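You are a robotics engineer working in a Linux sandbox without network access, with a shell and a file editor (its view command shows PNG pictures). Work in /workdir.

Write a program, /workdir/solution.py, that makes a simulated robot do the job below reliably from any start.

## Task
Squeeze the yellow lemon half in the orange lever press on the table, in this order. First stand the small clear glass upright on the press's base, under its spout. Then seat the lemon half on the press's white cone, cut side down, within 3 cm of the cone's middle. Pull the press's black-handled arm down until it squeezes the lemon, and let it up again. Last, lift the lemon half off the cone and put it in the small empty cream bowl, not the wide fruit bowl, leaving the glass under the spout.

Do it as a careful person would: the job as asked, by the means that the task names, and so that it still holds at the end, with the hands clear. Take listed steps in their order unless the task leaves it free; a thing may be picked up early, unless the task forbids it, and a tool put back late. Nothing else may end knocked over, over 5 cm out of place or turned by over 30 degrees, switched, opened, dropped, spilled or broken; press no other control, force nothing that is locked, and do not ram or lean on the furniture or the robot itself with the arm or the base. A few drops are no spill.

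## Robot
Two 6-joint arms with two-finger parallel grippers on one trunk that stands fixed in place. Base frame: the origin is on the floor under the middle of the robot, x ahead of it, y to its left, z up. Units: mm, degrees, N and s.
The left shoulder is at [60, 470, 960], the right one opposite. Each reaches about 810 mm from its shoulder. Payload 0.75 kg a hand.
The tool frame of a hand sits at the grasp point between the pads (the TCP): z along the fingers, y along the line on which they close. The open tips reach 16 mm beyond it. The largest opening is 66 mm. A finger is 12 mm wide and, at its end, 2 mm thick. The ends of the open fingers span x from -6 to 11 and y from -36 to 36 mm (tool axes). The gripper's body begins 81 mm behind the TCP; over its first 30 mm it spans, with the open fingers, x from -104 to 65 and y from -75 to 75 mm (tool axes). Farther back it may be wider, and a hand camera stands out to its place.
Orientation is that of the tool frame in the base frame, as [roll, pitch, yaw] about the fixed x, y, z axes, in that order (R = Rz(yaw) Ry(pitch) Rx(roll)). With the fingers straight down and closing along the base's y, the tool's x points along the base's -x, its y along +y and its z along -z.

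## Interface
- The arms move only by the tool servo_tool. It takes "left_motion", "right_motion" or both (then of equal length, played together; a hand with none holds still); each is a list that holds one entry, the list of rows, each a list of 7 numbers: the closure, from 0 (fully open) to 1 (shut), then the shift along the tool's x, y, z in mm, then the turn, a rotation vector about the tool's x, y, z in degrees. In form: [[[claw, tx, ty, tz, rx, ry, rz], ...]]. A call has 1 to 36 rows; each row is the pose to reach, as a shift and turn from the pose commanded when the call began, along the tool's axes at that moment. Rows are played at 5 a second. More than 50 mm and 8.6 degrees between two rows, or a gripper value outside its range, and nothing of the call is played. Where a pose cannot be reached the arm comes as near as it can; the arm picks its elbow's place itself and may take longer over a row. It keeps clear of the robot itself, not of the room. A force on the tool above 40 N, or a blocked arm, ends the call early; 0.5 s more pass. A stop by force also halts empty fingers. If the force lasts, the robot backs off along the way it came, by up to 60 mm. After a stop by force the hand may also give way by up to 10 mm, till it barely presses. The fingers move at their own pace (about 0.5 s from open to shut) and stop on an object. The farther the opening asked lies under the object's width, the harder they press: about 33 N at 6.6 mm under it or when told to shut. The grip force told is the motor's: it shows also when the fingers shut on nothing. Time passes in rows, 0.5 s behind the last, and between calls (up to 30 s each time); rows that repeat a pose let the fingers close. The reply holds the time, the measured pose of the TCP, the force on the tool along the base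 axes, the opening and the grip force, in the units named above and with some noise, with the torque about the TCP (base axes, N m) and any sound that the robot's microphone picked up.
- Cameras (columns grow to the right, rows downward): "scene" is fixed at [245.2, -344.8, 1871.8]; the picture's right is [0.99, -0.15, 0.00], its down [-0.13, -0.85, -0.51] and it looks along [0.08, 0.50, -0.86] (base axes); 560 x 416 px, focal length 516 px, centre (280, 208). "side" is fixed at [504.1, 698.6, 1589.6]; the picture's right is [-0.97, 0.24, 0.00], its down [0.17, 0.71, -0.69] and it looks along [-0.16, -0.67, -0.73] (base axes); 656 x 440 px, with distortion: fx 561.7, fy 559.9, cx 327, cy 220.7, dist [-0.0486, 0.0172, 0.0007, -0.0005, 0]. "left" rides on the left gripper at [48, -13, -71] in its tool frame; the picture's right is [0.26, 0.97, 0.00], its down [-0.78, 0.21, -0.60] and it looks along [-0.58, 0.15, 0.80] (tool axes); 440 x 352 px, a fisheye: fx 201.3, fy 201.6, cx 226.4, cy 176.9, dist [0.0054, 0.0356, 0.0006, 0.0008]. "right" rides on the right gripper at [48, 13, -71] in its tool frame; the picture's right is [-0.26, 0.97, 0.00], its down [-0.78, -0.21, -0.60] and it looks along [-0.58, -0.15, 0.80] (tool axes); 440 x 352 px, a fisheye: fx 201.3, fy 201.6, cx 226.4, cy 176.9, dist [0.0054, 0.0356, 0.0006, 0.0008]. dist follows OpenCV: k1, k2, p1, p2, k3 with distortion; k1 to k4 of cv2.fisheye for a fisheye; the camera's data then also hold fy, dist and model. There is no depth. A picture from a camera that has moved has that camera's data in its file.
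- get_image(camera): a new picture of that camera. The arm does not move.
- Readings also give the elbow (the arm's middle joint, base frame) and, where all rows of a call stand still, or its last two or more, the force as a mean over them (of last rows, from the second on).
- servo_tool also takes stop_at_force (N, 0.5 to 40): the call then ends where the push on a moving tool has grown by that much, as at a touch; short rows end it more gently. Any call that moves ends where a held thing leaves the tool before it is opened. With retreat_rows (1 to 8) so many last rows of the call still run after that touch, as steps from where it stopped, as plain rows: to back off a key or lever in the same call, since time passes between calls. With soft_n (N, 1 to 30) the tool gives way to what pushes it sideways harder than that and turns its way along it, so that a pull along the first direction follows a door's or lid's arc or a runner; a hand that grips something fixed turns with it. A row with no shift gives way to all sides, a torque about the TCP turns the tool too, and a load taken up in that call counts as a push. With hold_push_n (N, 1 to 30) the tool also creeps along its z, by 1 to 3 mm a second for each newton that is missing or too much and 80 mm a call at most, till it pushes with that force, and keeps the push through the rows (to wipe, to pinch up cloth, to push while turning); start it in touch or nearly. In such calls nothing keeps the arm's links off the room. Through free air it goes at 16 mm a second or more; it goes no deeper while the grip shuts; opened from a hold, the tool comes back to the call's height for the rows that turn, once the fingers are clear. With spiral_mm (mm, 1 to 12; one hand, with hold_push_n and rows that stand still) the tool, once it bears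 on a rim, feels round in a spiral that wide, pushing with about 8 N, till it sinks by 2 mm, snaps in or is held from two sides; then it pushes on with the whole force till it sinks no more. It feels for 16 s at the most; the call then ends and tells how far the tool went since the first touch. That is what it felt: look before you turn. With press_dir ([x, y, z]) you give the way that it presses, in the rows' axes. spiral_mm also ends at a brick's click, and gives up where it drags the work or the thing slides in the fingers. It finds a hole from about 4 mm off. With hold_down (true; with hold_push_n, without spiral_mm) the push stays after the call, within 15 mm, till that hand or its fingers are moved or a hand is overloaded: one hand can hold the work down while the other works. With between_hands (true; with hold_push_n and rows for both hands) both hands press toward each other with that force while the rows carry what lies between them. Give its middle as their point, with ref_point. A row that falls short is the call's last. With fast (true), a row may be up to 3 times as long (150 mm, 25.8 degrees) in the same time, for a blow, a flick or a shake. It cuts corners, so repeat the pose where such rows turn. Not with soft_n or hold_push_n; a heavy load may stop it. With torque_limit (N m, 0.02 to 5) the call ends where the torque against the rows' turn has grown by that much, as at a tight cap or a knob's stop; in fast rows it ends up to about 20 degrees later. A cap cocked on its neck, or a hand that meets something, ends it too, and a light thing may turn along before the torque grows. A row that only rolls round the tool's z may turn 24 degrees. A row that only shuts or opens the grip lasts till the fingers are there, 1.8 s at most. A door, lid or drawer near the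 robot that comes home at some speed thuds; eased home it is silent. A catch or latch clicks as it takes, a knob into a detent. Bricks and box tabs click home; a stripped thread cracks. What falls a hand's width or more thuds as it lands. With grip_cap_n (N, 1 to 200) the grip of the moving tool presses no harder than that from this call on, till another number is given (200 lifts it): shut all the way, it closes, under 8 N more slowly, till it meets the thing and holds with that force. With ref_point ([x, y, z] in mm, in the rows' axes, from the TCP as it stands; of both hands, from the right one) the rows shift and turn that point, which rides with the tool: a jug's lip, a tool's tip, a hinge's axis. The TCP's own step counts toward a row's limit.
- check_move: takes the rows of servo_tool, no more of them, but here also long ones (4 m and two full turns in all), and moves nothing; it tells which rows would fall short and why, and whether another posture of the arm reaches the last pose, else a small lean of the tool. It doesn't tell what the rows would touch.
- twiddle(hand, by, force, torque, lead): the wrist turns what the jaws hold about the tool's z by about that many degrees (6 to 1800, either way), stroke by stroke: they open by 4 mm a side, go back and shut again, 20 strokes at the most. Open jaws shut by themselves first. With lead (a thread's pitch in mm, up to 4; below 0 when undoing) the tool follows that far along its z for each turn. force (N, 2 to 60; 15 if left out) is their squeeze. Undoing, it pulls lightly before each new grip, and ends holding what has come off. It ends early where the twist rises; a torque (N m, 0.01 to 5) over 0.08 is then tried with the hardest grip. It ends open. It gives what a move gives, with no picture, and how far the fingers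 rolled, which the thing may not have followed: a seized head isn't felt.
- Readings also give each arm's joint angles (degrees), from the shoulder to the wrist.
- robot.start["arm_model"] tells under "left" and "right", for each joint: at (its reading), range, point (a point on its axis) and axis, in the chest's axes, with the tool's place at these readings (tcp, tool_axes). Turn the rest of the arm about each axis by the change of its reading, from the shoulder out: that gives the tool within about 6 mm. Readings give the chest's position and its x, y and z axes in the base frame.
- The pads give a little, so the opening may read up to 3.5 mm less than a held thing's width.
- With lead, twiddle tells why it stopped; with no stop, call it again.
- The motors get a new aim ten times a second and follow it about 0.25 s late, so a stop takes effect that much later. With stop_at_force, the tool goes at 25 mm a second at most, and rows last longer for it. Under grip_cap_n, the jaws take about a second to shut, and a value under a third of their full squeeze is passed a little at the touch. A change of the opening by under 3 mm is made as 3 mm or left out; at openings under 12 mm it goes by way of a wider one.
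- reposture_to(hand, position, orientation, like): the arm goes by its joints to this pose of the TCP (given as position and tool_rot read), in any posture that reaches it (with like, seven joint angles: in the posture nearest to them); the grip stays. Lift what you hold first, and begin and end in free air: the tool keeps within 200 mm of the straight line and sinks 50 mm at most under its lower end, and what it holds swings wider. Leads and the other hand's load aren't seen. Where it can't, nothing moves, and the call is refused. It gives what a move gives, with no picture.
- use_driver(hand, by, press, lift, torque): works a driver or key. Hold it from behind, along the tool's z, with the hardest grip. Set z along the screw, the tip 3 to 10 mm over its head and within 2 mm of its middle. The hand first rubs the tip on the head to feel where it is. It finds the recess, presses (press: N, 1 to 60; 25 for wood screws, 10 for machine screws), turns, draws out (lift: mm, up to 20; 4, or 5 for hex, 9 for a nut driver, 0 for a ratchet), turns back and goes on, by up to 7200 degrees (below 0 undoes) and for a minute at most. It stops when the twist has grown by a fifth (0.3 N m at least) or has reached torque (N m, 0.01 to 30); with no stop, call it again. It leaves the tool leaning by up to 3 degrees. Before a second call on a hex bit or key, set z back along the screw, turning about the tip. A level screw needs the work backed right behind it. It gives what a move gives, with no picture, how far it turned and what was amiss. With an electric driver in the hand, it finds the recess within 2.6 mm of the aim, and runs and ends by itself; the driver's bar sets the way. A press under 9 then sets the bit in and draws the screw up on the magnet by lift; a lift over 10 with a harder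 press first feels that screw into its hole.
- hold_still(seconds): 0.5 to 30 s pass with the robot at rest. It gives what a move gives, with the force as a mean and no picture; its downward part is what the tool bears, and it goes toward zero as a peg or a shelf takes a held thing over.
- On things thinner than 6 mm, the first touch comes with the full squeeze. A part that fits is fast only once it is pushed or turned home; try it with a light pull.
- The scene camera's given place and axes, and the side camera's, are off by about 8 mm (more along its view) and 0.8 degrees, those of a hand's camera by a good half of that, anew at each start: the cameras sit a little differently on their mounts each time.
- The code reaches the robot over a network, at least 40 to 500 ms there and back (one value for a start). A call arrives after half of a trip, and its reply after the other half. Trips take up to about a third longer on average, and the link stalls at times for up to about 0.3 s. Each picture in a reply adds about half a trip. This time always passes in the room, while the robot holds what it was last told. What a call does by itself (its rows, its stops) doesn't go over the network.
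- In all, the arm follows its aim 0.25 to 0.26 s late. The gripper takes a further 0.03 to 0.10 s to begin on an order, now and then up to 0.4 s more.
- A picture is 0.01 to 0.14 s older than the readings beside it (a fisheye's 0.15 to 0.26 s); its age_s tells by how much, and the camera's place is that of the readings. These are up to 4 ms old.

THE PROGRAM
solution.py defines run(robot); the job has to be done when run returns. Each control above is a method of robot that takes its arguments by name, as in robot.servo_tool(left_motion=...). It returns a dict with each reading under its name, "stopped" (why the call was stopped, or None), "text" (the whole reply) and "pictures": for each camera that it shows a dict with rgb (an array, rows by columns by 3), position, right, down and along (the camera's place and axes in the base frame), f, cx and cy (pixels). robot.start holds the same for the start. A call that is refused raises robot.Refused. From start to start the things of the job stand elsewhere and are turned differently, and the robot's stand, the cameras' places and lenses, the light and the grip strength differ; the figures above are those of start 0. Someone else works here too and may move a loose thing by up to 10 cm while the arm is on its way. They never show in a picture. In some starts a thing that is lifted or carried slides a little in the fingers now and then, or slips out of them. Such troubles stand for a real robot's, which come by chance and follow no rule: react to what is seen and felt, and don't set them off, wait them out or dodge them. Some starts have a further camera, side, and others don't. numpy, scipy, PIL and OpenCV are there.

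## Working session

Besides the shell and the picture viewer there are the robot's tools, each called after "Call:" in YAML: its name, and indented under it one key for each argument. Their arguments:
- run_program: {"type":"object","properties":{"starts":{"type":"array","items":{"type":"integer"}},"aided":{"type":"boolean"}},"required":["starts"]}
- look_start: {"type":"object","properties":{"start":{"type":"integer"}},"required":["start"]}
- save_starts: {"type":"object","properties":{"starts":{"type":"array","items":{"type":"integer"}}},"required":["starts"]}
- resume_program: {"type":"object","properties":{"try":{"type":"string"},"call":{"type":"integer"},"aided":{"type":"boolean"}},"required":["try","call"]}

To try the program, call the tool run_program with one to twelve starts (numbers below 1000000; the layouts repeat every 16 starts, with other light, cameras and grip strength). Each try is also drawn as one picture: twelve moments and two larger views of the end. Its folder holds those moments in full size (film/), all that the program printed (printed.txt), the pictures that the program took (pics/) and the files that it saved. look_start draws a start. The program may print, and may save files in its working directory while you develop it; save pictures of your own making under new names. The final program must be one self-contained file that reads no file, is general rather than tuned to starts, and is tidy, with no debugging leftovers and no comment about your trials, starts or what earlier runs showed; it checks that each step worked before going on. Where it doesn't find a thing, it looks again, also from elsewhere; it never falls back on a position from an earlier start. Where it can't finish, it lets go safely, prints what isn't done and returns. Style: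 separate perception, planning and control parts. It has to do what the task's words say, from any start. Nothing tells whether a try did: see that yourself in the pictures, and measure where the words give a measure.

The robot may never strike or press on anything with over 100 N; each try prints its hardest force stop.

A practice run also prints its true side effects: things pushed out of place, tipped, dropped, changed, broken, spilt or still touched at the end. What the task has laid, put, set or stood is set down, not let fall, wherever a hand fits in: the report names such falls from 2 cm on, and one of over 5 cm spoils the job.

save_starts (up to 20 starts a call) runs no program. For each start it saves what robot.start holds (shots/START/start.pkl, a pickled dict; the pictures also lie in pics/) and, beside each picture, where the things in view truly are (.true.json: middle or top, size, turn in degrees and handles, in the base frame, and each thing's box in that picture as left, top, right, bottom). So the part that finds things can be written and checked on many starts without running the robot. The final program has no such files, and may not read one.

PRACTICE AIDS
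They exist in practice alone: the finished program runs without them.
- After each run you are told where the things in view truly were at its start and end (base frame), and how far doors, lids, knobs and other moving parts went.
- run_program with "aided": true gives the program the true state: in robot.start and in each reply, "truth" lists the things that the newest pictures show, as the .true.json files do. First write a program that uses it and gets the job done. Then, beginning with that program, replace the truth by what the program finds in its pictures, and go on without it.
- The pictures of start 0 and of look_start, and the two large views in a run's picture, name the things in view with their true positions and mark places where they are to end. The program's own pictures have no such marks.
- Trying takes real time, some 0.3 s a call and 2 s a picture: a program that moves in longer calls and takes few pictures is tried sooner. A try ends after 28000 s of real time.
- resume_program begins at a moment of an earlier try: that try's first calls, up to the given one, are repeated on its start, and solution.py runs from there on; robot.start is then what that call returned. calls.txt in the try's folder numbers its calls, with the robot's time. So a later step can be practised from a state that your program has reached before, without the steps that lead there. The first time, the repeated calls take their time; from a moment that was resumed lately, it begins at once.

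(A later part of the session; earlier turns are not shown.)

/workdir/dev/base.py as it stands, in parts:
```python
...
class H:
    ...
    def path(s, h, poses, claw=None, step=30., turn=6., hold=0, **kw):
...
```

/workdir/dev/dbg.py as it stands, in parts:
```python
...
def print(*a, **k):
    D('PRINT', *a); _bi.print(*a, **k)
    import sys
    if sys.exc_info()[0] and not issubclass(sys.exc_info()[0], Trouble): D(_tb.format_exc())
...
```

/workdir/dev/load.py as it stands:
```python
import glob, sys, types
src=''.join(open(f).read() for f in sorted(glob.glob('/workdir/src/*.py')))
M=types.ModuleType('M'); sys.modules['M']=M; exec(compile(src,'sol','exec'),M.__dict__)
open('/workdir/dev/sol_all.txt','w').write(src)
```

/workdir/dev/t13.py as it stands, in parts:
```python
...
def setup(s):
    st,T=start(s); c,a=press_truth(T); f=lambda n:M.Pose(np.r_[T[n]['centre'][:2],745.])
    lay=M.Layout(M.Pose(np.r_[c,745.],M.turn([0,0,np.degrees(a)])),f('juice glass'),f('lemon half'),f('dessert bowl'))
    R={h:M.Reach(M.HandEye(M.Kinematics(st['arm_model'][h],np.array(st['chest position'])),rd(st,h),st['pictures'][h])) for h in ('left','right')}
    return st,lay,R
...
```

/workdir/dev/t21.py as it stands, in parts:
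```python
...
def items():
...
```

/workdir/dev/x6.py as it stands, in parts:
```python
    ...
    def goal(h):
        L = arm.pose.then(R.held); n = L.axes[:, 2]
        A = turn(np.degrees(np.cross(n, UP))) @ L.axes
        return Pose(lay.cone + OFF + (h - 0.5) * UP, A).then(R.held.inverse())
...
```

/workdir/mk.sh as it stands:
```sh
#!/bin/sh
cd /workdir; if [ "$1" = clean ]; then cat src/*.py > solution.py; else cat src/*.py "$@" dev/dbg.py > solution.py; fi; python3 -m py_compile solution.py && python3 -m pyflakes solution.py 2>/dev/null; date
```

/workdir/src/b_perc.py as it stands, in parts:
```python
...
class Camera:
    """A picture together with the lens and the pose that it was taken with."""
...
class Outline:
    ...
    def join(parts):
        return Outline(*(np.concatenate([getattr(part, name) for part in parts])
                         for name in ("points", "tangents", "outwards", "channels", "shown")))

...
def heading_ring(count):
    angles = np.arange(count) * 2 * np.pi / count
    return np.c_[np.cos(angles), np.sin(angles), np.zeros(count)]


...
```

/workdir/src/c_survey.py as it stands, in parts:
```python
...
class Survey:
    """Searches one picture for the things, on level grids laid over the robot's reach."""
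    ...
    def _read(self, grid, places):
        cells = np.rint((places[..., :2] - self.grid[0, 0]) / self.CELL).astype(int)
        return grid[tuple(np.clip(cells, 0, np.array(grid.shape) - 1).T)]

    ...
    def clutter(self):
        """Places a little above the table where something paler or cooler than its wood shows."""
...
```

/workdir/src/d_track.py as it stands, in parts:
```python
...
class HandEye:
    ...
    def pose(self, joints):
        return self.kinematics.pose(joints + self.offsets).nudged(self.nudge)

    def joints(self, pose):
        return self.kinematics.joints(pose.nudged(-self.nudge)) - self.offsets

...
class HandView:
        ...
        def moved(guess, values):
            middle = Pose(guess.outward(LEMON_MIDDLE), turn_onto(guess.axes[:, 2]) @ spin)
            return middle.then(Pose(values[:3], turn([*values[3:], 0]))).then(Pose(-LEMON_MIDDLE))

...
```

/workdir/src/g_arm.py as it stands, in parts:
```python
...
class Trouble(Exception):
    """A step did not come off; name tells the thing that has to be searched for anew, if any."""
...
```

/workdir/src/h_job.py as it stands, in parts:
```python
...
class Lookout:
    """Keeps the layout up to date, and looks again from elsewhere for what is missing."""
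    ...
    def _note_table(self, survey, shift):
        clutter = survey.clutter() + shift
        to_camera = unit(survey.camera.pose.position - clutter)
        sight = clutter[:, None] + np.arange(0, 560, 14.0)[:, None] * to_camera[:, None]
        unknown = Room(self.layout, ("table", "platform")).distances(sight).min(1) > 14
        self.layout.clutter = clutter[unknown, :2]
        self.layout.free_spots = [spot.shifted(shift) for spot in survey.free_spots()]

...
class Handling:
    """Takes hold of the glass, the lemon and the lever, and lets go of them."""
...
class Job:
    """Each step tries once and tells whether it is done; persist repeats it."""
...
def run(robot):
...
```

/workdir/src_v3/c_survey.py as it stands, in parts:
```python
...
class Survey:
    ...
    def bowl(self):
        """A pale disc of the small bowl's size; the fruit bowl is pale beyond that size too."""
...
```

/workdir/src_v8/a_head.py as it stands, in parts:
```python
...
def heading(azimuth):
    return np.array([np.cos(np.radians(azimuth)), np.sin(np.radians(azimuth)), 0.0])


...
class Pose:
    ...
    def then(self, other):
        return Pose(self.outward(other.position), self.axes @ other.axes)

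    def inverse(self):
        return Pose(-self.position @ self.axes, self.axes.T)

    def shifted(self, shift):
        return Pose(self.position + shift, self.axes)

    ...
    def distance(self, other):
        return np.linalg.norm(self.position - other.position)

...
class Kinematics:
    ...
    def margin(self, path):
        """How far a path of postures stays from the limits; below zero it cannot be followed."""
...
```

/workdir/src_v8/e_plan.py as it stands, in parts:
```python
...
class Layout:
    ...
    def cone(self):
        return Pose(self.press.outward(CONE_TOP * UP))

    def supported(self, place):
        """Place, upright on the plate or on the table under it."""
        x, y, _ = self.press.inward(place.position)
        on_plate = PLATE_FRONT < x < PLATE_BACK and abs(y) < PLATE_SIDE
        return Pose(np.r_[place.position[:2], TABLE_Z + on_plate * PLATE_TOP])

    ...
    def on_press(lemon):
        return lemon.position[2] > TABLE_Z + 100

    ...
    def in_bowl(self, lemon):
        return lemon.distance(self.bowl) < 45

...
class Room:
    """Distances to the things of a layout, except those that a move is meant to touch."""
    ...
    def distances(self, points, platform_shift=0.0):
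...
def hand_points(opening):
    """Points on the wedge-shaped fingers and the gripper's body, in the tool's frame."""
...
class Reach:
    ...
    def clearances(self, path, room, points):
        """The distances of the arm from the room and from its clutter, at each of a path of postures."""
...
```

```bash
cd /workdir/dev; cat > fake.py <<'EOF'
# ideal dry run of the Job's decisions, with one thing moved
from t13 import *
import copy, traceback, os
from dataclasses import replace
UP=M.UP; RAD=dict(glass=33,lemon=31,bowl=60)
class Robot:
    class Refused(Exception): pass
class World: pass
def dry(s,which,seed,verbose=False):
    st,T,_=setup(s); W=World(); W.T=T; rng=np.random.default_rng(seed); out=[]; W.minc=99; W.where=''; W.moved=None; W.held=None; W.n=0
    sv=M.Survey(M.Camera(st['pictures']['scene'])); shift=T.press.position-sv.press().position
    lk=M.Lookout(None,[]); lk.layout=T; lk._note_table(sv,shift); clutter=T.clutter.copy(); spots=list(T.free_spots)
    def free(name,p):
        ring=p+(RAD[name]+3)*M.heading_ring(24)+10*UP
        if not sv._read(sv.table,ring-shift).all(): return False
        if M.Room(T,('table','platform',name)).distances(ring).min()<4: return False
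        for o in RAD:
            if o!=name and np.linalg.norm((getattr(T,o).position-p)[:2])<RAD[o]+RAD[name]+6: return False
        return np.linalg.norm(clutter-p[:2],axis=1).min()>RAD[name]
    def mover(arm):
        if W.moved is not None or which is None or (W.held and W.held[0]==which): return
        p=getattr(T,which).position
        if np.linalg.norm(arm.pose.position-p)<(215 if which!='lemon' else 175) and W.step==dict(glass='stand_glass',lemon='seat_lemon',bowl='bowl_lemon')[which]:
            for _ in range(200):
                q=p+rng.uniform(50,100)*M.heading(rng.uniform(0,360))
                if free(which,q): setattr(T,which,M.Pose(q)); W.moved=(p.copy(),q); return
            W.moved=(p,p)
    class View:
        sees_press=True
        def __init__(v,arm): v.tool=arm.pose; v.camera=None
        def locate(v,name,place,spread,strict=False): t=getattr(T,name); return t if t.distance(place)<3*spread else None
        def search(v,name,place): t=getattr(T,name); return t if t.distance(place)<150 else None
        def lemon_pose(v,g,*a,**k): return T.lemon
        def lemon_on_press(v): return T.lemon if T.on_press(T.lemon) and not W.held else None
        def cone_top(v): return T.cone.position
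    class Sv:
        def __init__(v,*a): v.camera=sv.camera
        def press(v): return T.press
        def candidates(v,name): return [M.Pose(np.r_[getattr(T,name).position[:2],745.])]
        def lemons(v,h): return [T.lemon]
    class Arm(M.Arm):
        def _go(a,j):
            a.joints=j; a.read=a.aim=a.kinematics.pose(j)
            if W.held and W.held[1] is a: setattr(T,W.held[0],a.pose.then(W.held[2]))
        def follow(a,path,touching=False,**k):
            if a.kinematics.margin(path[-1])<-8: raise M.Trouble('a pose is out of reach')
            who=[f.name for f in traceback.extract_stack()][-4:-1]; W.n+=1
            ign=('table','lemon','cone','lever','bowl','funnel')+(('glass',) if W.step=='stand_glass' and 'travel' not in who else ())
            c=a.reach.clearances(path,M.Room(T,ign),M.hand_points(a.opening))[0].min()
            if c<W.minc: W.minc=c; W.where=W.step+':'+'.'.join(who)
            a._go(path[-1]); mover(a)
        def ease_to(a,p): a._go(a.reach.joints(p))
        def nod(a,r): a._go(a.reach.joints(a.pose.shifted(r*UP)))
        def relax(a): pass
        def open_to(a,o):
            a.closure=1-o/66; a.opening=o; a.lemon=None; a.gripping=False
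            if W.held and W.held[1] is a:
                n=W.held[0]; p=getattr(T,n); W.held=None
                if n=='lemon' and T.on_press(p): T.lemon=T.cone
                elif n=='lemon' and T.in_bowl(p): T.lemon=T.bowl.shifted(7.5*UP)
                else: setattr(T,n,T.supported(p))
        def grip(a,f):
            a.closure=1; a.gripping=True
            if W.held: return
            for n,o,h,r in (('lemon',57,15,25),('glass',7,82,40)):
                if np.linalg.norm(getattr(T,n).position+h*UP-a.pose.position)<r: W.held=(n,a,a.pose.inverse().then(getattr(T,n))); a.opening=o; return
            a.opening=19.7 if a.pose.position[2]>1100 else 0
        def look(a,layout): a.eye.fixed_at=a.joints; return View(a)
    def note(self,*a): self.layout.clutter=clutter; self.layout.free_spots=spots
    def pr(*a): out.append(' '.join(map(str,a)))
    saved={k:getattr(M,k) for k in ('Arm','Survey')}; sl=(M.Lookout._note_table,M.Lookout._fixed_surveys,M.Handling._stroke,M.Job.persist,M.Job._shift_lemon,M.Handling.carry_glass)
    def persist(j,step):
        old=getattr(W,'step',None); W.step=step.__name__
        try: sl[3](j,step)
        finally: W.step=old or 'end'
    def shift_lemon(j): out.append('shift'); sl[4](j)
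    def carry(h,arm,goal): out.append(f"carry-{arm.side[0]}{'' if goal.position[2]>750 else '-stop'}"); sl[5](h,arm,goal)
    M.Arm=Arm; M.Survey=Sv; M.print=pr; M.Lookout._note_table=note; M.Lookout._fixed_surveys=lambda self:iter([Sv()]); M.Handling._stroke=lambda *a:True
    M.Job.persist=persist; M.Job._shift_lemon=shift_lemon; M.Handling.carry_glass=carry
    rb=Robot(); rb.start=st; t=time.time()
    try: M.run(rb)
    finally:
        for k,v in saved.items(): setattr(M,k,v)
        M.Lookout._note_table,M.Lookout._fixed_surveys,M.Handling._stroke,M.Job.persist,M.Job._shift_lemon,M.Handling.carry_glass=sl
    ok=T.in_bowl(T.lemon) and T.glass.distance(T.stand)<20 and not any('Not done' in o for o in out)
    short=[]
    for o in out:
        if 'otherwise' in o: continue
        if not short or short[-1]!=o: short.append(o)
    print('ok  ' if ok else 'FAIL',s,which,seed,W.moved and (W.moved[0][:2],W.moved[1][:2]),f'n{W.n} c{W.minc:.0f}',W.where if W.minc<4 else '',short[:7],f'{time.time()-t:.0f}s',flush=True)
if __name__=='__main__':
    which=sys.argv[1].split(','); seeds=eval(sys.argv[2])
    for seed in seeds:
        for s in map(int,sys.argv[3:]):
            for w in which: dry(s,w,seed*100+s)
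EOF
OMP_NUM_THREADS=1 timeout 550 python3 fake.py lemon,glass,bowl "[0]" 11 0 3 2>&1 | sed 's/array//g' | cut -c1-250
```

```text
ok   11 lemon 11 (([417., -28.]), ([361., -28.])) n40 c8  ['carry-l-stop', 'carry-l'] 25s
ok   11 glass 11 (([ 487., -121.]), ([ 431., -121.])) n40 c8  ['carry-l-stop', 'carry-l'] 40s
ok   11 bowl 11 (([464., 261.]), ([516., 236.])) n40 c8  ['carry-l-stop', 'carry-l'] 25s
ok   0 lemon 0 (([287., -57.]), ([277.,  24.])) n42 c7  ['carry-l', 'shift'] 22s
ok   0 glass 0 (([418., -98.]), ([408., -17.])) n39 c8  ['carry-l', 'shift'] 29s
ok   0 bowl 0 (([402., 258.]), ([392., 339.])) n39 c8  ['carry-l', 'shift'] 20s
ok   3 lemon 3 (([291.,  23.]), ([331.,  85.])) n31 c8  ['carry-l'] 18s
ok   3 glass 3 (([430.,   1.]), ([352., -43.])) n31 c7  ['carry-l'] 26s
ok   3 bowl 3 (([376., 316.]), ([416., 378.])) n31 c8  ['carry-l'] 17s
```

```bash
cd /workdir/dev; export OMP_NUM_THREADS=1 OPENBLAS_NUM_THREADS=1; (python3 fake.py lemon,glass,bowl "range(1,6)" 0 1 2 3 4 5 6 7 > /tmp/fa.txt 2>&1 &  python3 fake.py lemon,glass,bowl "range(1,6)" 8 9 10 11 12 13 14 15 > /tmp/fb.txt 2>&1; wait); cat /tmp/fa.txt /tmp/fb.txt | grep -c ^ok
```

```text
Still running in the background as job /tmp/bash_jobs.1000/169799005ccc (pid 8870).
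```

```bash
cat /tmp/fa.txt /tmp/fb.txt | wc -l; cat /tmp/fa.txt /tmp/fb.txt | grep -v -E "^ok.* c([4-9]|[1-9][0-9]) +\['carry-l(-stop', 'carry-l)?'(, 'shift')?\]" | sed 's/array//g' | cut -c1-300
```

```text
108
ok   6 lemon 106 (([ 295., -183.]), ([ 391., -158.])) n34 c8  ['carry-r'] 15s
ok   6 glass 106 (([ 480., -183.]), ([ 425., -171.])) n34 c8  ['carry-r', 'carry-l'] 15s
ok   6 bowl 106 (([388., 234.]), ([484., 259.])) n34 c8  ['carry-r'] 12s
ok   6 lemon 206 (([ 295., -183.]), ([ 369., -124.])) n34 c8  ['carry-r'] 12s
ok   6 glass 206 (([ 480., -183.]), ([ 409., -123.])) n34 c8  ['carry-r', 'carry-l'] 19s
ok   6 bowl 206 (([388., 234.]), ([462., 293.])) n34 c8  ['carry-r'] 11s
ok   7 lemon 207 (([295.,  44.]), ([274., 134.])) n39 c3 seat_lemon:_shift_lemon.take_lemon.move ['carry-l', 'shift'] 31s
ok   11 glass 111 (([ 487., -121.]), ([ 473., -186.])) n43 c8  ['carry-l-stop', 'carry-r-stop', 'carry-l'] 47s
ok   12 glass 112 (([467., -83.]), ([ 498., -129.])) n34 c8  ['carry-l', 'carry-r'] 19s
ok   9 glass 209 (([ 473., -101.]), ([ 417., -133.])) n40 c8  ['carry-l', 'carry-l-stop', 'carry-l'] 53s
ok   11 glass 211 (([ 487., -121.]), ([ 449., -168.])) n43 c8  ['carry-l-stop', 'carry-r-stop', 'carry-l'] 43s
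ok   12 glass 212 (([467., -83.]), ([ 484., -155.])) n43 c8  ['carry-l', 'carry-r-stop', 'carry-l'] 40s
```

```bash
cat /tmp/fa.txt /tmp/fb.txt | wc -l; cat /tmp/fa.txt /tmp/fb.txt | grep -v -E "^ok.* c([4-9]|[1-9][0-9]) +\[('(carry-[lr](-stop)?|shift)',? ?){1,4}\]" | sed 's/array//g' | cut -c1-400
```

```text
214
ok   7 lemon 207 (([295.,  44.]), ([274., 134.])) n39 c3 seat_lemon:_shift_lemon.take_lemon.move ['carry-l', 'shift'] 31s
```

```bash
kill -- -$(cat /tmp/bash_jobs.1000/169799005ccc/pid); cd /workdir; cat /tmp/fa.txt /tmp/fb.txt | cut -c1-4 | sort | uniq -c; ./mk.sh
```

```text
    215 ok  
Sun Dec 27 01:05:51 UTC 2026
```

Call:
run_program:
  starts: [331,346,347,348,349,350,352,359,361,363,356,357]
  aided: true

```text
start 331: the program ran to its end; ended at 263 s after 134 calls; force stops 0; side effects: none; picture: runs/027_start331/film.png
truly, at the start (base frame, mm): juice glass middle [487.0, -121.0, 790.0], turned -175.0 degrees; juice spout stand top [423.0, 100.0, 760.0], turned -90.0 degrees; lemon half middle [417.0, -28.0, 763.0], turned -17.0 degrees; citrus press middle [501.0, 100.0, 858.0], turned -90.0 degrees; citrus press arm middle [578.0, 100.0, 1098.0], turned to -0.0 degrees (shut 0.0, open 78.0); dessert bowl middle [464.0, 261.0, 771.0], turned 75.0 degrees; carrot baby food jar lid middle [380.0, 510.0, 808.0], turned -90.0 degrees; carrot baby food jar middle [380.0, 510.0, 778.0], turned -90.0 degrees; toddler spoon middle [380.0, 400.0, 748.0], turned 102.0 degrees; letter block middle [380.0, -290.0, 765.0], turned 90.0 degrees
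truly, at the end (base frame, mm): juice glass middle [426.0, 105.0, 806.0], turned -133.0 degrees; juice spout stand top [423.0, 100.0, 760.0], turned -90.0 degrees; lemon half middle [462.0, 262.0, 771.0], turned -40.0 degrees; citrus press middle [501.0, 100.0, 858.0], turned -90.0 degrees; citrus press arm middle [578.0, 100.0, 1098.0], turned to -0.0 degrees (shut 0.0, open 78.0); dessert bowl middle [464.0, 261.0, 771.0], turned 75.0 degrees; carrot baby food jar lid middle [380.0, 510.0, 808.0], turned -90.0 degrees; carrot baby food jar middle [380.0, 510.0, 778.0], turned -90.0 degrees; toddler spoon middle [380.0, 400.0, 748.0], turned 102.0 degrees; letter block middle [380.0, -290.0, 765.0], turned 90.0 degrees
truly, parts that move: citrus press arm turns from 0 (shut) to 78 (open) degrees: -0 at the start, -0 to 63 on the way, -0 at the end; reamer cone slides from 0 (shut) to 4 (open) mm: -0 at the start, -0 to 4 on the way, -0 at the end; left table drawer slides from 0 (shut) to 260 (open) mm: 0 at the start, 0 to 0 on the way, 0 at the end; right table drawer slides from 0 (shut) to 260 (open) mm: 0 at the start, 0 to 0 on the way, 0 at the end; nook window sash slides from 0 (shut) to 470 (open) mm: -0 at the start, -0 to -0 on the way, -0 at the end
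cpu 48 calls 134

start 346: the program ran to its end; ended at 189 s after 96 calls; force stops 0; side effects: none; picture: runs/027_start346/film.png
truly, at the start (base frame, mm): juice glass middle [475.0, -80.0, 790.0], turned 96.0 degrees; juice spout stand top [484.0, 133.0, 760.0], turned -84.0 degrees; lemon half middle [326.0, 20.0, 763.0], turned 163.0 degrees; citrus press middle [561.0, 141.0, 858.0], turned -84.0 degrees; citrus press arm middle [637.0, 149.0, 1098.0], turned to -0.0 degrees (shut 0.0, open 78.0); dessert bowl middle [475.0, 334.0, 771.0], turned -94.0 degrees; carrot baby food jar lid middle [380.0, 560.0, 808.0], turned -90.0 degrees; carrot baby food jar middle [380.0, 560.0, 778.0], turned -90.0 degrees; toddler spoon middle [380.0, 450.0, 748.0], turned 102.0 degrees
truly, at the end (base frame, mm): juice glass middle [486.0, 132.0, 806.0], turned 103.0 degrees; juice spout stand top [484.0, 133.0, 760.0], turned -84.0 degrees; lemon half middle [471.0, 337.0, 772.0], turned -178.0 degrees; citrus press middle [561.0, 141.0, 858.0], turned -84.0 degrees; citrus press arm middle [637.0, 149.0, 1098.0], turned to -0.0 degrees (shut 0.0, open 78.0); dessert bowl middle [475.0, 334.0, 771.0], turned -94.0 degrees; carrot baby food jar lid middle [380.0, 560.0, 808.0], turned -90.0 degrees; carrot baby food jar middle [380.0, 560.0, 778.0], turned -90.0 degrees; toddler spoon middle [380.0, 450.0, 748.0], turned 102.0 degrees
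truly, parts that move: citrus press arm turns from 0 (shut) to 78 (open) degrees: -0 at the start, -0 to 62.8 on the way, -0 at the end; reamer cone slides from 0 (shut) to 4 (open) mm: -0 at the start, -0 to 4 on the way, -0 at the end; nook window sash slides from 0 (shut) to 470 (open) mm: -0 at the start, -0 to -0 on the way, -0 at the end
cpu 27 calls 96

start 347: the program ran to its end; ended at 230 s after 120 calls; force stops 0; side effects: none; picture: runs/027_start347/film.png
truly, at the start (base frame, mm): juice glass middle [487.0, -121.0, 790.0], turned -175.0 degrees; juice spout stand top [423.0, 100.0, 760.0], turned -90.0 degrees; lemon half middle [417.0, -28.0, 763.0], turned -17.0 degrees; citrus press middle [501.0, 100.0, 858.0], turned -90.0 degrees; citrus press arm middle [578.0, 100.0, 1098.0], turned to -0.0 degrees (shut 0.0, open 78.0); dessert bowl middle [464.0, 261.0, 771.0], turned 75.0 degrees; carrot baby food jar lid middle [380.0, 510.0, 808.0], turned -90.0 degrees; carrot baby food jar middle [380.0, 510.0, 778.0], turned -90.0 degrees; toddler spoon middle [380.0, 400.0, 748.0], turned 102.0 degrees; letter block middle [380.0, -290.0, 765.0], turned 90.0 degrees
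truly, at the end (base frame, mm): juice glass middle [429.0, 91.0, 806.0], turned 154.0 degrees; juice spout stand top [423.0, 100.0, 760.0], turned -90.0 degrees; lemon half middle [460.0, 263.0, 772.0], turned -46.0 degrees; citrus press middle [501.0, 100.0, 858.0], turned -90.0 degrees; citrus press arm middle [578.0, 100.0, 1098.0], turned to -0.0 degrees (shut 0.0, open 78.0); dessert bowl middle [464.0, 261.0, 771.0], turned 75.0 degrees; carrot baby food jar lid middle [380.0, 510.0, 808.0], turned -90.0 degrees; carrot baby food jar middle [380.0, 510.0, 778.0], turned -90.0 degrees; toddler spoon middle [380.0, 400.0, 748.0], turned 102.0 degrees; letter block middle [380.0, -290.0, 765.0], turned 90.0 degrees
truly, parts that move: citrus press arm turns from 0 (shut) to 78 (open) degrees: -0 at the start, -0 to 63 on the way, -0 at the end; reamer cone slides from 0 (shut) to 4 (open) mm: -0 at the start, -0 to 4 on the way, -0 at the end; right table drawer slides from 0 (shut) to 260 (open) mm: 0 at the start, 0 to 0 on the way, 0 at the end; left table drawer slides from 0 (shut) to 260 (open) mm: 0 at the start, 0 to 0 on the way, 0 at the end; nook window sash slides from 0 (shut) to 470 (open) mm: -0 at the start, -0 to -0 on the way, -0 at the end
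cpu 46 calls 120

start 348: the program ran to its end; ended at 193 s after 106 calls; force stops 0; side effects: none; picture: runs/027_start348/film.png
truly, at the start (base frame, mm): juice glass middle [467.0, -83.0, 790.0], turned -83.0 degrees; juice spout stand top [423.0, 100.0, 760.0], turned -90.0 degrees; lemon half middle [371.0, -25.0, 763.0], turned 111.0 degrees; citrus press middle [501.0, 100.0, 858.0], turned -90.0 degrees; citrus press arm middle [578.0, 100.0, 1098.0], turned to -0.0 degrees (shut 0.0, open 78.0); dessert bowl middle [326.0, 273.0, 771.0], turned 13.0 degrees; carrot baby food jar lid middle [380.0, 510.0, 808.0], turned -90.0 degrees; carrot baby food jar middle [380.0, 510.0, 778.0], turned -90.0 degrees; toddler spoon middle [380.0, 400.0, 748.0], turned 102.0 degrees; letter block middle [380.0, -290.0, 765.0], turned 90.0 degrees
truly, at the end (base frame, mm): juice glass middle [418.0, 97.0, 806.0], turned -36.0 degrees; juice spout stand top [423.0, 100.0, 760.0], turned -90.0 degrees; lemon half middle [324.0, 276.0, 772.0], turned 53.0 degrees; citrus press middle [501.0, 100.0, 858.0], turned -90.0 degrees; citrus press arm middle [578.0, 100.0, 1098.0], turned to -0.0 degrees (shut 0.0, open 78.0); dessert bowl middle [326.0, 273.0, 771.0], turned 13.0 degrees; carrot baby food jar lid middle [380.0, 510.0, 808.0], turned -90.0 degrees; carrot baby food jar middle [380.0, 510.0, 778.0], turned -90.0 degrees; toddler spoon middle [380.0, 400.0, 748.0], turned 102.0 degrees; letter block middle [380.0, -290.0, 765.0], turned 90.0 degrees
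truly, parts that move: citrus press arm turns from 0 (shut) to 78 (open) degrees: -0 at the start, -0 to 62.8 on the way, -0 at the end; reamer cone slides from 0 (shut) to 4 (open) mm: -0 at the start, -0 to 4 on the way, -0 at the end; left table drawer slides from 0 (shut) to 260 (open) mm: 0 at the start, 0 to 0 on the way, 0 at the end; nook window sash slides from 0 (shut) to 470 (open) mm: -0 at the start, -0 to -0 on the way, -0 at the end
cpu 29 calls 106

start 349: the program ran to its end; ended at 190 s after 94 calls; force stops 0; side effects: none; picture: runs/027_start349/film.png
truly, at the start (base frame, mm): juice glass middle [463.0, 0.0, 790.0], turned -158.0 degrees; juice spout stand top [423.0, 150.0, 760.0], turned -90.0 degrees; lemon half middle [286.0, 29.0, 763.0], turned 90.0 degrees; citrus press middle [501.0, 150.0, 858.0], turned -90.0 degrees; citrus press arm middle [578.0, 150.0, 1098.0], turned to -0.0 degrees (shut 0.0, open 78.0); dessert bowl middle [436.0, 313.0, 771.0], turned 179.0 degrees; carrot baby food jar lid middle [380.0, 560.0, 808.0], turned -90.0 degrees; carrot baby food jar middle [380.0, 560.0, 778.0], turned -90.0 degrees; toddler spoon middle [380.0, 450.0, 748.0], turned 102.0 degrees
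truly, at the end (base frame, mm): juice glass middle [420.0, 148.0, 806.0], turned -155.0 degrees; juice spout stand top [423.0, 150.0, 760.0], turned -90.0 degrees; lemon half middle [434.0, 313.0, 771.0], turned 149.0 degrees; citrus press middle [501.0, 150.0, 858.0], turned -90.0 degrees; citrus press arm middle [578.0, 150.0, 1098.0], turned to -0.0 degrees (shut 0.0, open 78.0); dessert bowl middle [436.0, 313.0, 771.0], turned 179.0 degrees; carrot baby food jar lid middle [380.0, 560.0, 808.0], turned -90.0 degrees; carrot baby food jar middle [380.0, 560.0, 778.0], turned -90.0 degrees; toddler spoon middle [380.0, 450.0, 748.0], turned 102.0 degrees
truly, parts that move: citrus press arm turns from 0 (shut) to 78 (open) degrees: -0 at the start, -0 to 62.8 on the way, -0 at the end; reamer cone slides from 0 (shut) to 4 (open) mm: -0 at the start, -0 to 4 on the way, -0 at the end; left table drawer slides from 0 (shut) to 260 (open) mm: 0 at the start, 0 to 0 on the way, 0 at the end; nook window sash slides from 0 (shut) to 470 (open) mm: -0 at the start, -0 to -0 on the way, -0 at the end
cpu 31 calls 94

start 350: the program ran to its end; ended at 208 s after 110 calls; force stops 0; side effects: none; picture: runs/027_start350/film.png
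truly, at the start (base frame, mm): juice glass middle [419.0, 82.0, 790.0], turned 8.0 degrees; juice spout stand top [485.0, 267.0, 760.0], turned -100.0 degrees; lemon half middle [300.0, 131.0, 763.0], turned 176.0 degrees; citrus press middle [562.0, 253.0, 858.0], turned -100.0 degrees; citrus press arm middle [638.0, 240.0, 1098.0], turned to -0.0 degrees (shut 0.0, open 78.0); dessert bowl middle [395.0, 421.0, 771.0], turned -3.0 degrees; carrot baby food jar lid middle [380.0, 660.0, 808.0], turned -90.0 degrees; toddler spoon middle [380.0, 550.0, 748.0], turned 102.0 degrees; carrot baby food jar middle [380.0, 660.0, 778.0], turned -90.0 degrees; reamer cone middle [601.0, 247.0, 914.0], slid to -0.0 (shut 0.0, open 4.0)
truly, at the end (base frame, mm): juice glass middle [480.0, 263.0, 806.0], turned -10.0 degrees; juice spout stand top [485.0, 267.0, 760.0], turned -100.0 degrees; lemon half middle [392.0, 422.0, 771.0], turned -78.0 degrees; citrus press middle [562.0, 253.0, 858.0], turned -100.0 degrees; citrus press arm middle [638.0, 240.0, 1098.0], turned to -0.0 degrees (shut 0.0, open 78.0); dessert bowl middle [395.0, 421.0, 771.0], turned -3.0 degrees; carrot baby food jar lid middle [380.0, 660.0, 808.0], turned -90.0 degrees; toddler spoon middle [380.0, 550.0, 748.0], turned 102.0 degrees; carrot baby food jar middle [380.0, 660.0, 778.0], turned -90.0 degrees; reamer cone middle [601.0, 247.0, 914.0], slid to -0.0 (shut 0.0, open 4.0)
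truly, parts that move: citrus press arm turns from 0 (shut) to 78 (open) degrees: -0 at the start, -0 to 63.2 on the way, -0 at the end; reamer cone slides from 0 (shut) to 4 (open) mm: -0 at the start, -0 to 4 on the way, -0 at the end; left table drawer slides from 0 (shut) to 260 (open) mm: 0 at the start, 0 to 0 on the way, 0 at the end; right table drawer slides from 0 (shut) to 260 (open) mm: 0 at the start, 0 to 0 on the way, 0 at the end; nook window sash slides from 0 (shut) to 470 (open) mm: -0 at the start, -0 to -0 on the way, -0 at the end
seat_lemon: the lemon lies otherwise than planned
cpu 34 calls 110

start 352: the program ran to its end; ended at 251 s after 118 calls; force stops 0; side effects: none; picture: runs/027_start352/film.png
truly, at the start (base frame, mm): juice glass middle [418.0, -98.0, 790.0], turned -31.0 degrees; juice spout stand top [373.0, 100.0, 760.0], turned -90.0 degrees; lemon half middle [287.0, -57.0, 763.0], turned -178.0 degrees; citrus press middle [451.0, 100.0, 858.0], turned -90.0 degrees; citrus press arm middle [528.0, 100.0, 1098.0], turned to -0.0 degrees (shut 0.0, open 78.0); dessert bowl middle [402.0, 258.0, 771.0], turned 82.0 degrees; carrot baby food jar lid middle [330.0, 510.0, 808.0], turned -90.0 degrees; carrot baby food jar middle [330.0, 510.0, 778.0], turned -90.0 degrees; toddler spoon middle [330.0, 400.0, 748.0], turned 102.0 degrees; letter block middle [330.0, -290.0, 765.0], turned 90.0 degrees
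truly, at the end (base frame, mm): juice glass middle [375.0, 97.0, 806.0], turned -41.0 degrees; juice spout stand top [373.0, 100.0, 760.0], turned -90.0 degrees; lemon half middle [399.0, 259.0, 772.0], turned 129.0 degrees; citrus press middle [451.0, 100.0, 858.0], turned -90.0 degrees; citrus press arm middle [528.0, 100.0, 1098.0], turned to -0.0 degrees (shut 0.0, open 78.0); dessert bowl middle [402.0, 258.0, 771.0], turned 82.0 degrees; carrot baby food jar lid middle [330.0, 510.0, 808.0], turned -90.0 degrees; carrot baby food jar middle [330.0, 510.0, 778.0], turned -90.0 degrees; toddler spoon middle [330.0, 400.0, 748.0], turned 102.0 degrees; letter block middle [330.0, -290.0, 765.0], turned 90.0 degrees
truly, parts that move: citrus press arm turns from 0 (shut) to 78 (open) degrees: -0 at the start, -0 to 62.9 on the way, -0 at the end; reamer cone slides from 0 (shut) to 4 (open) mm: -0 at the start, -0 to 4 on the way, -0 at the end; nook window sash slides from 0 (shut) to 470 (open) mm: -0 at the start, -0 to -0 on the way, -0 at the end
cpu 40 calls 118

start 359: the program ran to its end; ended at 309 s after 145 calls; force stops 0; side effects: none; picture: runs/027_start359/film.png
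truly, at the start (base frame, mm): juice glass middle [408.0, 29.0, 790.0], turned -110.0 degrees; juice spout stand top [373.0, 200.0, 760.0], turned -90.0 degrees; lemon half middle [295.0, 44.0, 763.0], turned 69.0 degrees; citrus press middle [451.0, 200.0, 858.0], turned -90.0 degrees; citrus press arm middle [528.0, 200.0, 1098.0], turned to -0.0 degrees (shut 0.0, open 78.0); dessert bowl middle [339.0, 364.0, 771.0], turned 76.0 degrees; carrot baby food jar lid middle [330.0, 610.0, 808.0], turned -90.0 degrees; reamer cone middle [490.0, 200.0, 914.0], slid to -0.0 (shut 0.0, open 4.0); toddler spoon middle [330.0, 500.0, 748.0], turned 102.0 degrees; carrot baby food jar middle [330.0, 610.0, 778.0], turned -90.0 degrees
truly, at the end (base frame, mm): juice glass middle [368.0, 198.0, 806.0], turned -114.0 degrees; juice spout stand top [373.0, 200.0, 760.0], turned -90.0 degrees; lemon half middle [336.0, 368.0, 772.0], turned -135.0 degrees; citrus press middle [451.0, 200.0, 858.0], turned -90.0 degrees; citrus press arm middle [528.0, 200.0, 1098.0], turned to -0.0 degrees (shut 0.0, open 78.0); dessert bowl middle [339.0, 364.0, 771.0], turned 76.0 degrees; carrot baby food jar lid middle [330.0, 610.0, 808.0], turned -90.0 degrees; reamer cone middle [490.0, 200.0, 914.0], slid to -0.0 (shut 0.0, open 4.0); carrot baby food jar middle [330.0, 610.0, 778.0], turned -90.0 degrees; toddler spoon middle [330.0, 500.0, 748.0], turned 102.0 degrees
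truly, parts that move: citrus press arm turns from 0 (shut) to 78 (open) degrees: -0 at the start, -0 to 63.3 on the way, -0 at the end; reamer cone slides from 0 (shut) to 4 (open) mm: -0 at the start, -0 to 4 on the way, -0 at the end; left table drawer slides from 0 (shut) to 260 (open) mm: 0 at the start, 0 to 0 on the way, 0 at the end; nook window sash slides from 0 (shut) to 470 (open) mm: -0 at the start, -0 to -0 on the way, -0 at the end
seat_lemon: the left arm was stopped: stopped in row 7 (left hand): the held thing left the tool; the commanded pose is now the measured one
cpu 54 calls 145

start 361: the program ran to its end; ended at 226 s after 120 calls; force stops 0; side effects: none; picture: runs/027_start361/film.png
truly, at the start (base frame, mm): juice glass middle [473.0, -101.0, 790.0], turned 103.0 degrees; juice spout stand top [423.0, 100.0, 760.0], turned -90.0 degrees; lemon half middle [313.0, 24.0, 763.0], turned -117.0 degrees; citrus press middle [501.0, 100.0, 858.0], turned -90.0 degrees; citrus press arm middle [578.0, 100.0, 1098.0], turned to -0.0 degrees (shut 0.0, open 78.0); dessert bowl middle [333.0, 290.0, 771.0], turned -86.0 degrees; carrot baby food jar lid middle [380.0, 510.0, 808.0], turned -90.0 degrees; carrot baby food jar middle [380.0, 510.0, 778.0], turned -90.0 degrees; toddler spoon middle [380.0, 400.0, 748.0], turned 102.0 degrees; letter block middle [380.0, -290.0, 765.0], turned 90.0 degrees
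truly, at the end (base frame, mm): juice glass middle [417.0, 99.0, 806.0], turned 114.0 degrees; juice spout stand top [423.0, 100.0, 760.0], turned -90.0 degrees; lemon half middle [328.0, 293.0, 773.0], turned 141.0 degrees; citrus press middle [501.0, 100.0, 858.0], turned -90.0 degrees; citrus press arm middle [578.0, 100.0, 1098.0], turned to -0.0 degrees (shut 0.0, open 78.0); dessert bowl middle [333.0, 290.0, 771.0], turned -86.0 degrees; carrot baby food jar lid middle [380.0, 510.0, 808.0], turned -90.0 degrees; carrot baby food jar middle [380.0, 510.0, 778.0], turned -90.0 degrees; toddler spoon middle [380.0, 400.0, 748.0], turned 102.0 degrees; letter block middle [380.0, -290.0, 765.0], turned 90.0 degrees
truly, parts that move: citrus press arm turns from 0 (shut) to 78 (open) degrees: -0 at the start, -0 to 62.8 on the way, -0 at the end; reamer cone slides from 0 (shut) to 4 (open) mm: -0 at the start, -0 to 4 on the way, -0 at the end; right table drawer slides from 0 (shut) to 260 (open) mm: 0 at the start, 0 to 0 on the way, 0 at the end; left table drawer slides from 0 (shut) to 260 (open) mm: 0 at the start, 0 to 0 on the way, 0 at the end; nook window sash slides from 0 (shut) to 470 (open) mm: -0 at the start, -0 to -0 on the way, -0 at the end
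cpu 33 calls 120

start 363: the program ran to its end; ended at 250 s after 118 calls; force stops 0; side effects: none; picture: runs/027_start363/film.png
truly, at the start (base frame, mm): juice glass middle [487.0, -121.0, 790.0], turned -175.0 degrees; juice spout stand top [423.0, 100.0, 760.0], turned -90.0 degrees; lemon half middle [417.0, -28.0, 763.0], turned -17.0 degrees; citrus press middle [501.0, 100.0, 858.0], turned -90.0 degrees; citrus press arm middle [578.0, 100.0, 1098.0], turned to -0.0 degrees (shut 0.0, open 78.0); dessert bowl middle [464.0, 261.0, 771.0], turned 75.0 degrees; carrot baby food jar lid middle [380.0, 510.0, 808.0], turned -90.0 degrees; carrot baby food jar middle [380.0, 510.0, 778.0], turned -90.0 degrees; toddler spoon middle [380.0, 400.0, 748.0], turned 102.0 degrees; letter block middle [380.0, -290.0, 765.0], turned 90.0 degrees
truly, at the end (base frame, mm): juice glass middle [423.0, 105.0, 806.0], turned -166.0 degrees; juice spout stand top [423.0, 100.0, 760.0], turned -90.0 degrees; lemon half middle [463.0, 262.0, 771.0], turned -39.0 degrees; citrus press middle [501.0, 100.0, 858.0], turned -90.0 degrees; citrus press arm middle [578.0, 100.0, 1098.0], turned to -0.0 degrees (shut 0.0, open 78.0); dessert bowl middle [464.0, 261.0, 771.0], turned 75.0 degrees; carrot baby food jar lid middle [380.0, 510.0, 808.0], turned -90.0 degrees; carrot baby food jar middle [380.0, 510.0, 778.0], turned -90.0 degrees; toddler spoon middle [380.0, 400.0, 748.0], turned 102.0 degrees; letter block middle [380.0, -290.0, 765.0], turned 90.0 degrees
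truly, parts that move: citrus press arm turns from 0 (shut) to 78 (open) degrees: -0 at the start, -0 to 62.9 on the way, -0 at the end; reamer cone slides from 0 (shut) to 4 (open) mm: -0 at the start, -0 to 4 on the way, -0 at the end; right table drawer slides from 0 (shut) to 260 (open) mm: 0 at the start, 0 to 0 on the way, 0 at the end; left table drawer slides from 0 (shut) to 260 (open) mm: 0 at the start, 0 to 0 on the way, 0 at the end; nook window sash slides from 0 (shut) to 470 (open) mm: -0 at the start, -0 to -0 on the way, -0 at the end
cpu 46 calls 118

start 356: the program ran to its end; ended at 189 s after 97 calls; force stops 0; side effects: none; picture: runs/027_start356/film.png
truly, at the start (base frame, mm): juice glass middle [420.0, -39.0, 790.0], turned 37.0 degrees; juice spout stand top [411.0, 109.0, 760.0], turned -93.0 degrees; lemon half middle [316.0, -77.0, 763.0], turned 99.0 degrees; citrus press middle [489.0, 106.0, 858.0], turned -93.0 degrees; citrus press arm middle [566.0, 102.0, 1098.0], turned to -0.0 degrees (shut 0.0, open 78.0); dessert bowl middle [333.0, 269.0, 771.0], turned -102.0 degrees; carrot baby food jar lid middle [330.0, 510.0, 808.0], turned -90.0 degrees; carrot baby food jar middle [330.0, 510.0, 778.0], turned -90.0 degrees; toddler spoon middle [330.0, 400.0, 748.0], turned 102.0 degrees; letter block middle [330.0, -290.0, 765.0], turned 90.0 degrees
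truly, at the end (base frame, mm): juice glass middle [416.0, 116.0, 806.0], turned 56.0 degrees; juice spout stand top [411.0, 110.0, 760.0], turned -93.0 degrees; lemon half middle [327.0, 273.0, 773.0], turned 78.0 degrees; citrus press middle [489.0, 106.0, 858.0], turned -93.0 degrees; citrus press arm middle [566.0, 102.0, 1098.0], turned to -0.0 degrees (shut 0.0, open 78.0); dessert bowl middle [333.0, 269.0, 771.0], turned -102.0 degrees; carrot baby food jar lid middle [330.0, 510.0, 808.0], turned -90.0 degrees; carrot baby food jar middle [330.0, 510.0, 778.0], turned -90.0 degrees; toddler spoon middle [330.0, 400.0, 748.0], turned 102.0 degrees; letter block middle [330.0, -290.0, 765.0], turned 90.0 degrees
truly, parts that move: citrus press arm turns from 0 (shut) to 78 (open) degrees: -0 at the start, -0 to 62.8 on the way, -0 at the end; reamer cone slides from 0 (shut) to 4 (open) mm: -0 at the start, -0 to 4 on the way, -0 at the end; nook window sash slides from 0 (shut) to 470 (open) mm: -0 at the start, -0 to -0 on the way, -0 at the end
cpu 32 calls 97

start 357: the program ran to its end; ended at 232 s after 100 calls; force stops 0; side effects: none; picture: runs/027_start357/film.png
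truly, at the start (base frame, mm): juice glass middle [463.0, -63.0, 790.0], turned -57.0 degrees; juice spout stand top [423.0, 100.0, 760.0], turned -90.0 degrees; lemon half middle [284.0, -184.0, 763.0], turned -98.0 degrees; citrus press middle [501.0, 100.0, 858.0], turned -90.0 degrees; citrus press arm middle [578.0, 100.0, 1098.0], turned to -0.0 degrees (shut 0.0, open 78.0); dessert bowl middle [450.0, 264.0, 771.0], turned -163.0 degrees; carrot baby food jar lid middle [380.0, 510.0, 808.0], turned -90.0 degrees; carrot baby food jar middle [380.0, 510.0, 778.0], turned -90.0 degrees; toddler spoon middle [380.0, 400.0, 748.0], turned 102.0 degrees; letter block middle [380.0, -290.0, 765.0], turned 90.0 degrees
truly, at the end (base frame, mm): juice glass middle [432.0, 106.0, 806.0], turned -35.0 degrees; juice spout stand top [423.0, 100.0, 760.0], turned -90.0 degrees; lemon half middle [443.0, 267.0, 773.0], turned -49.0 degrees; citrus press middle [501.0, 100.0, 858.0], turned -90.0 degrees; citrus press arm middle [578.0, 100.0, 1098.0], turned to -0.0 degrees (shut 0.0, open 78.0); dessert bowl middle [450.0, 264.0, 771.0], turned -163.0 degrees; carrot baby food jar lid middle [380.0, 510.0, 808.0], turned -90.0 degrees; carrot baby food jar middle [380.0, 510.0, 778.0], turned -90.0 degrees; toddler spoon middle [380.0, 400.0, 748.0], turned 102.0 degrees; letter block middle [380.0, -290.0, 765.0], turned 90.0 degrees
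truly, parts that move: citrus press arm turns from 0 (shut) to 78 (open) degrees: -0 at the start, -0 to 62.7 on the way, -0 at the end; reamer cone slides from 0 (shut) to 4 (open) mm: -0 at the start, -0 to 4 on the way, -0 at the end; left table drawer slides from 0 (shut) to 260 (open) mm: 0 at the start, 0 to 0 on the way, 0 at the end; nook window sash slides from 0 (shut) to 470 (open) mm: -0 at the start, -0 to -0 on the way, -0 at the end
cpu 28 calls 100
```

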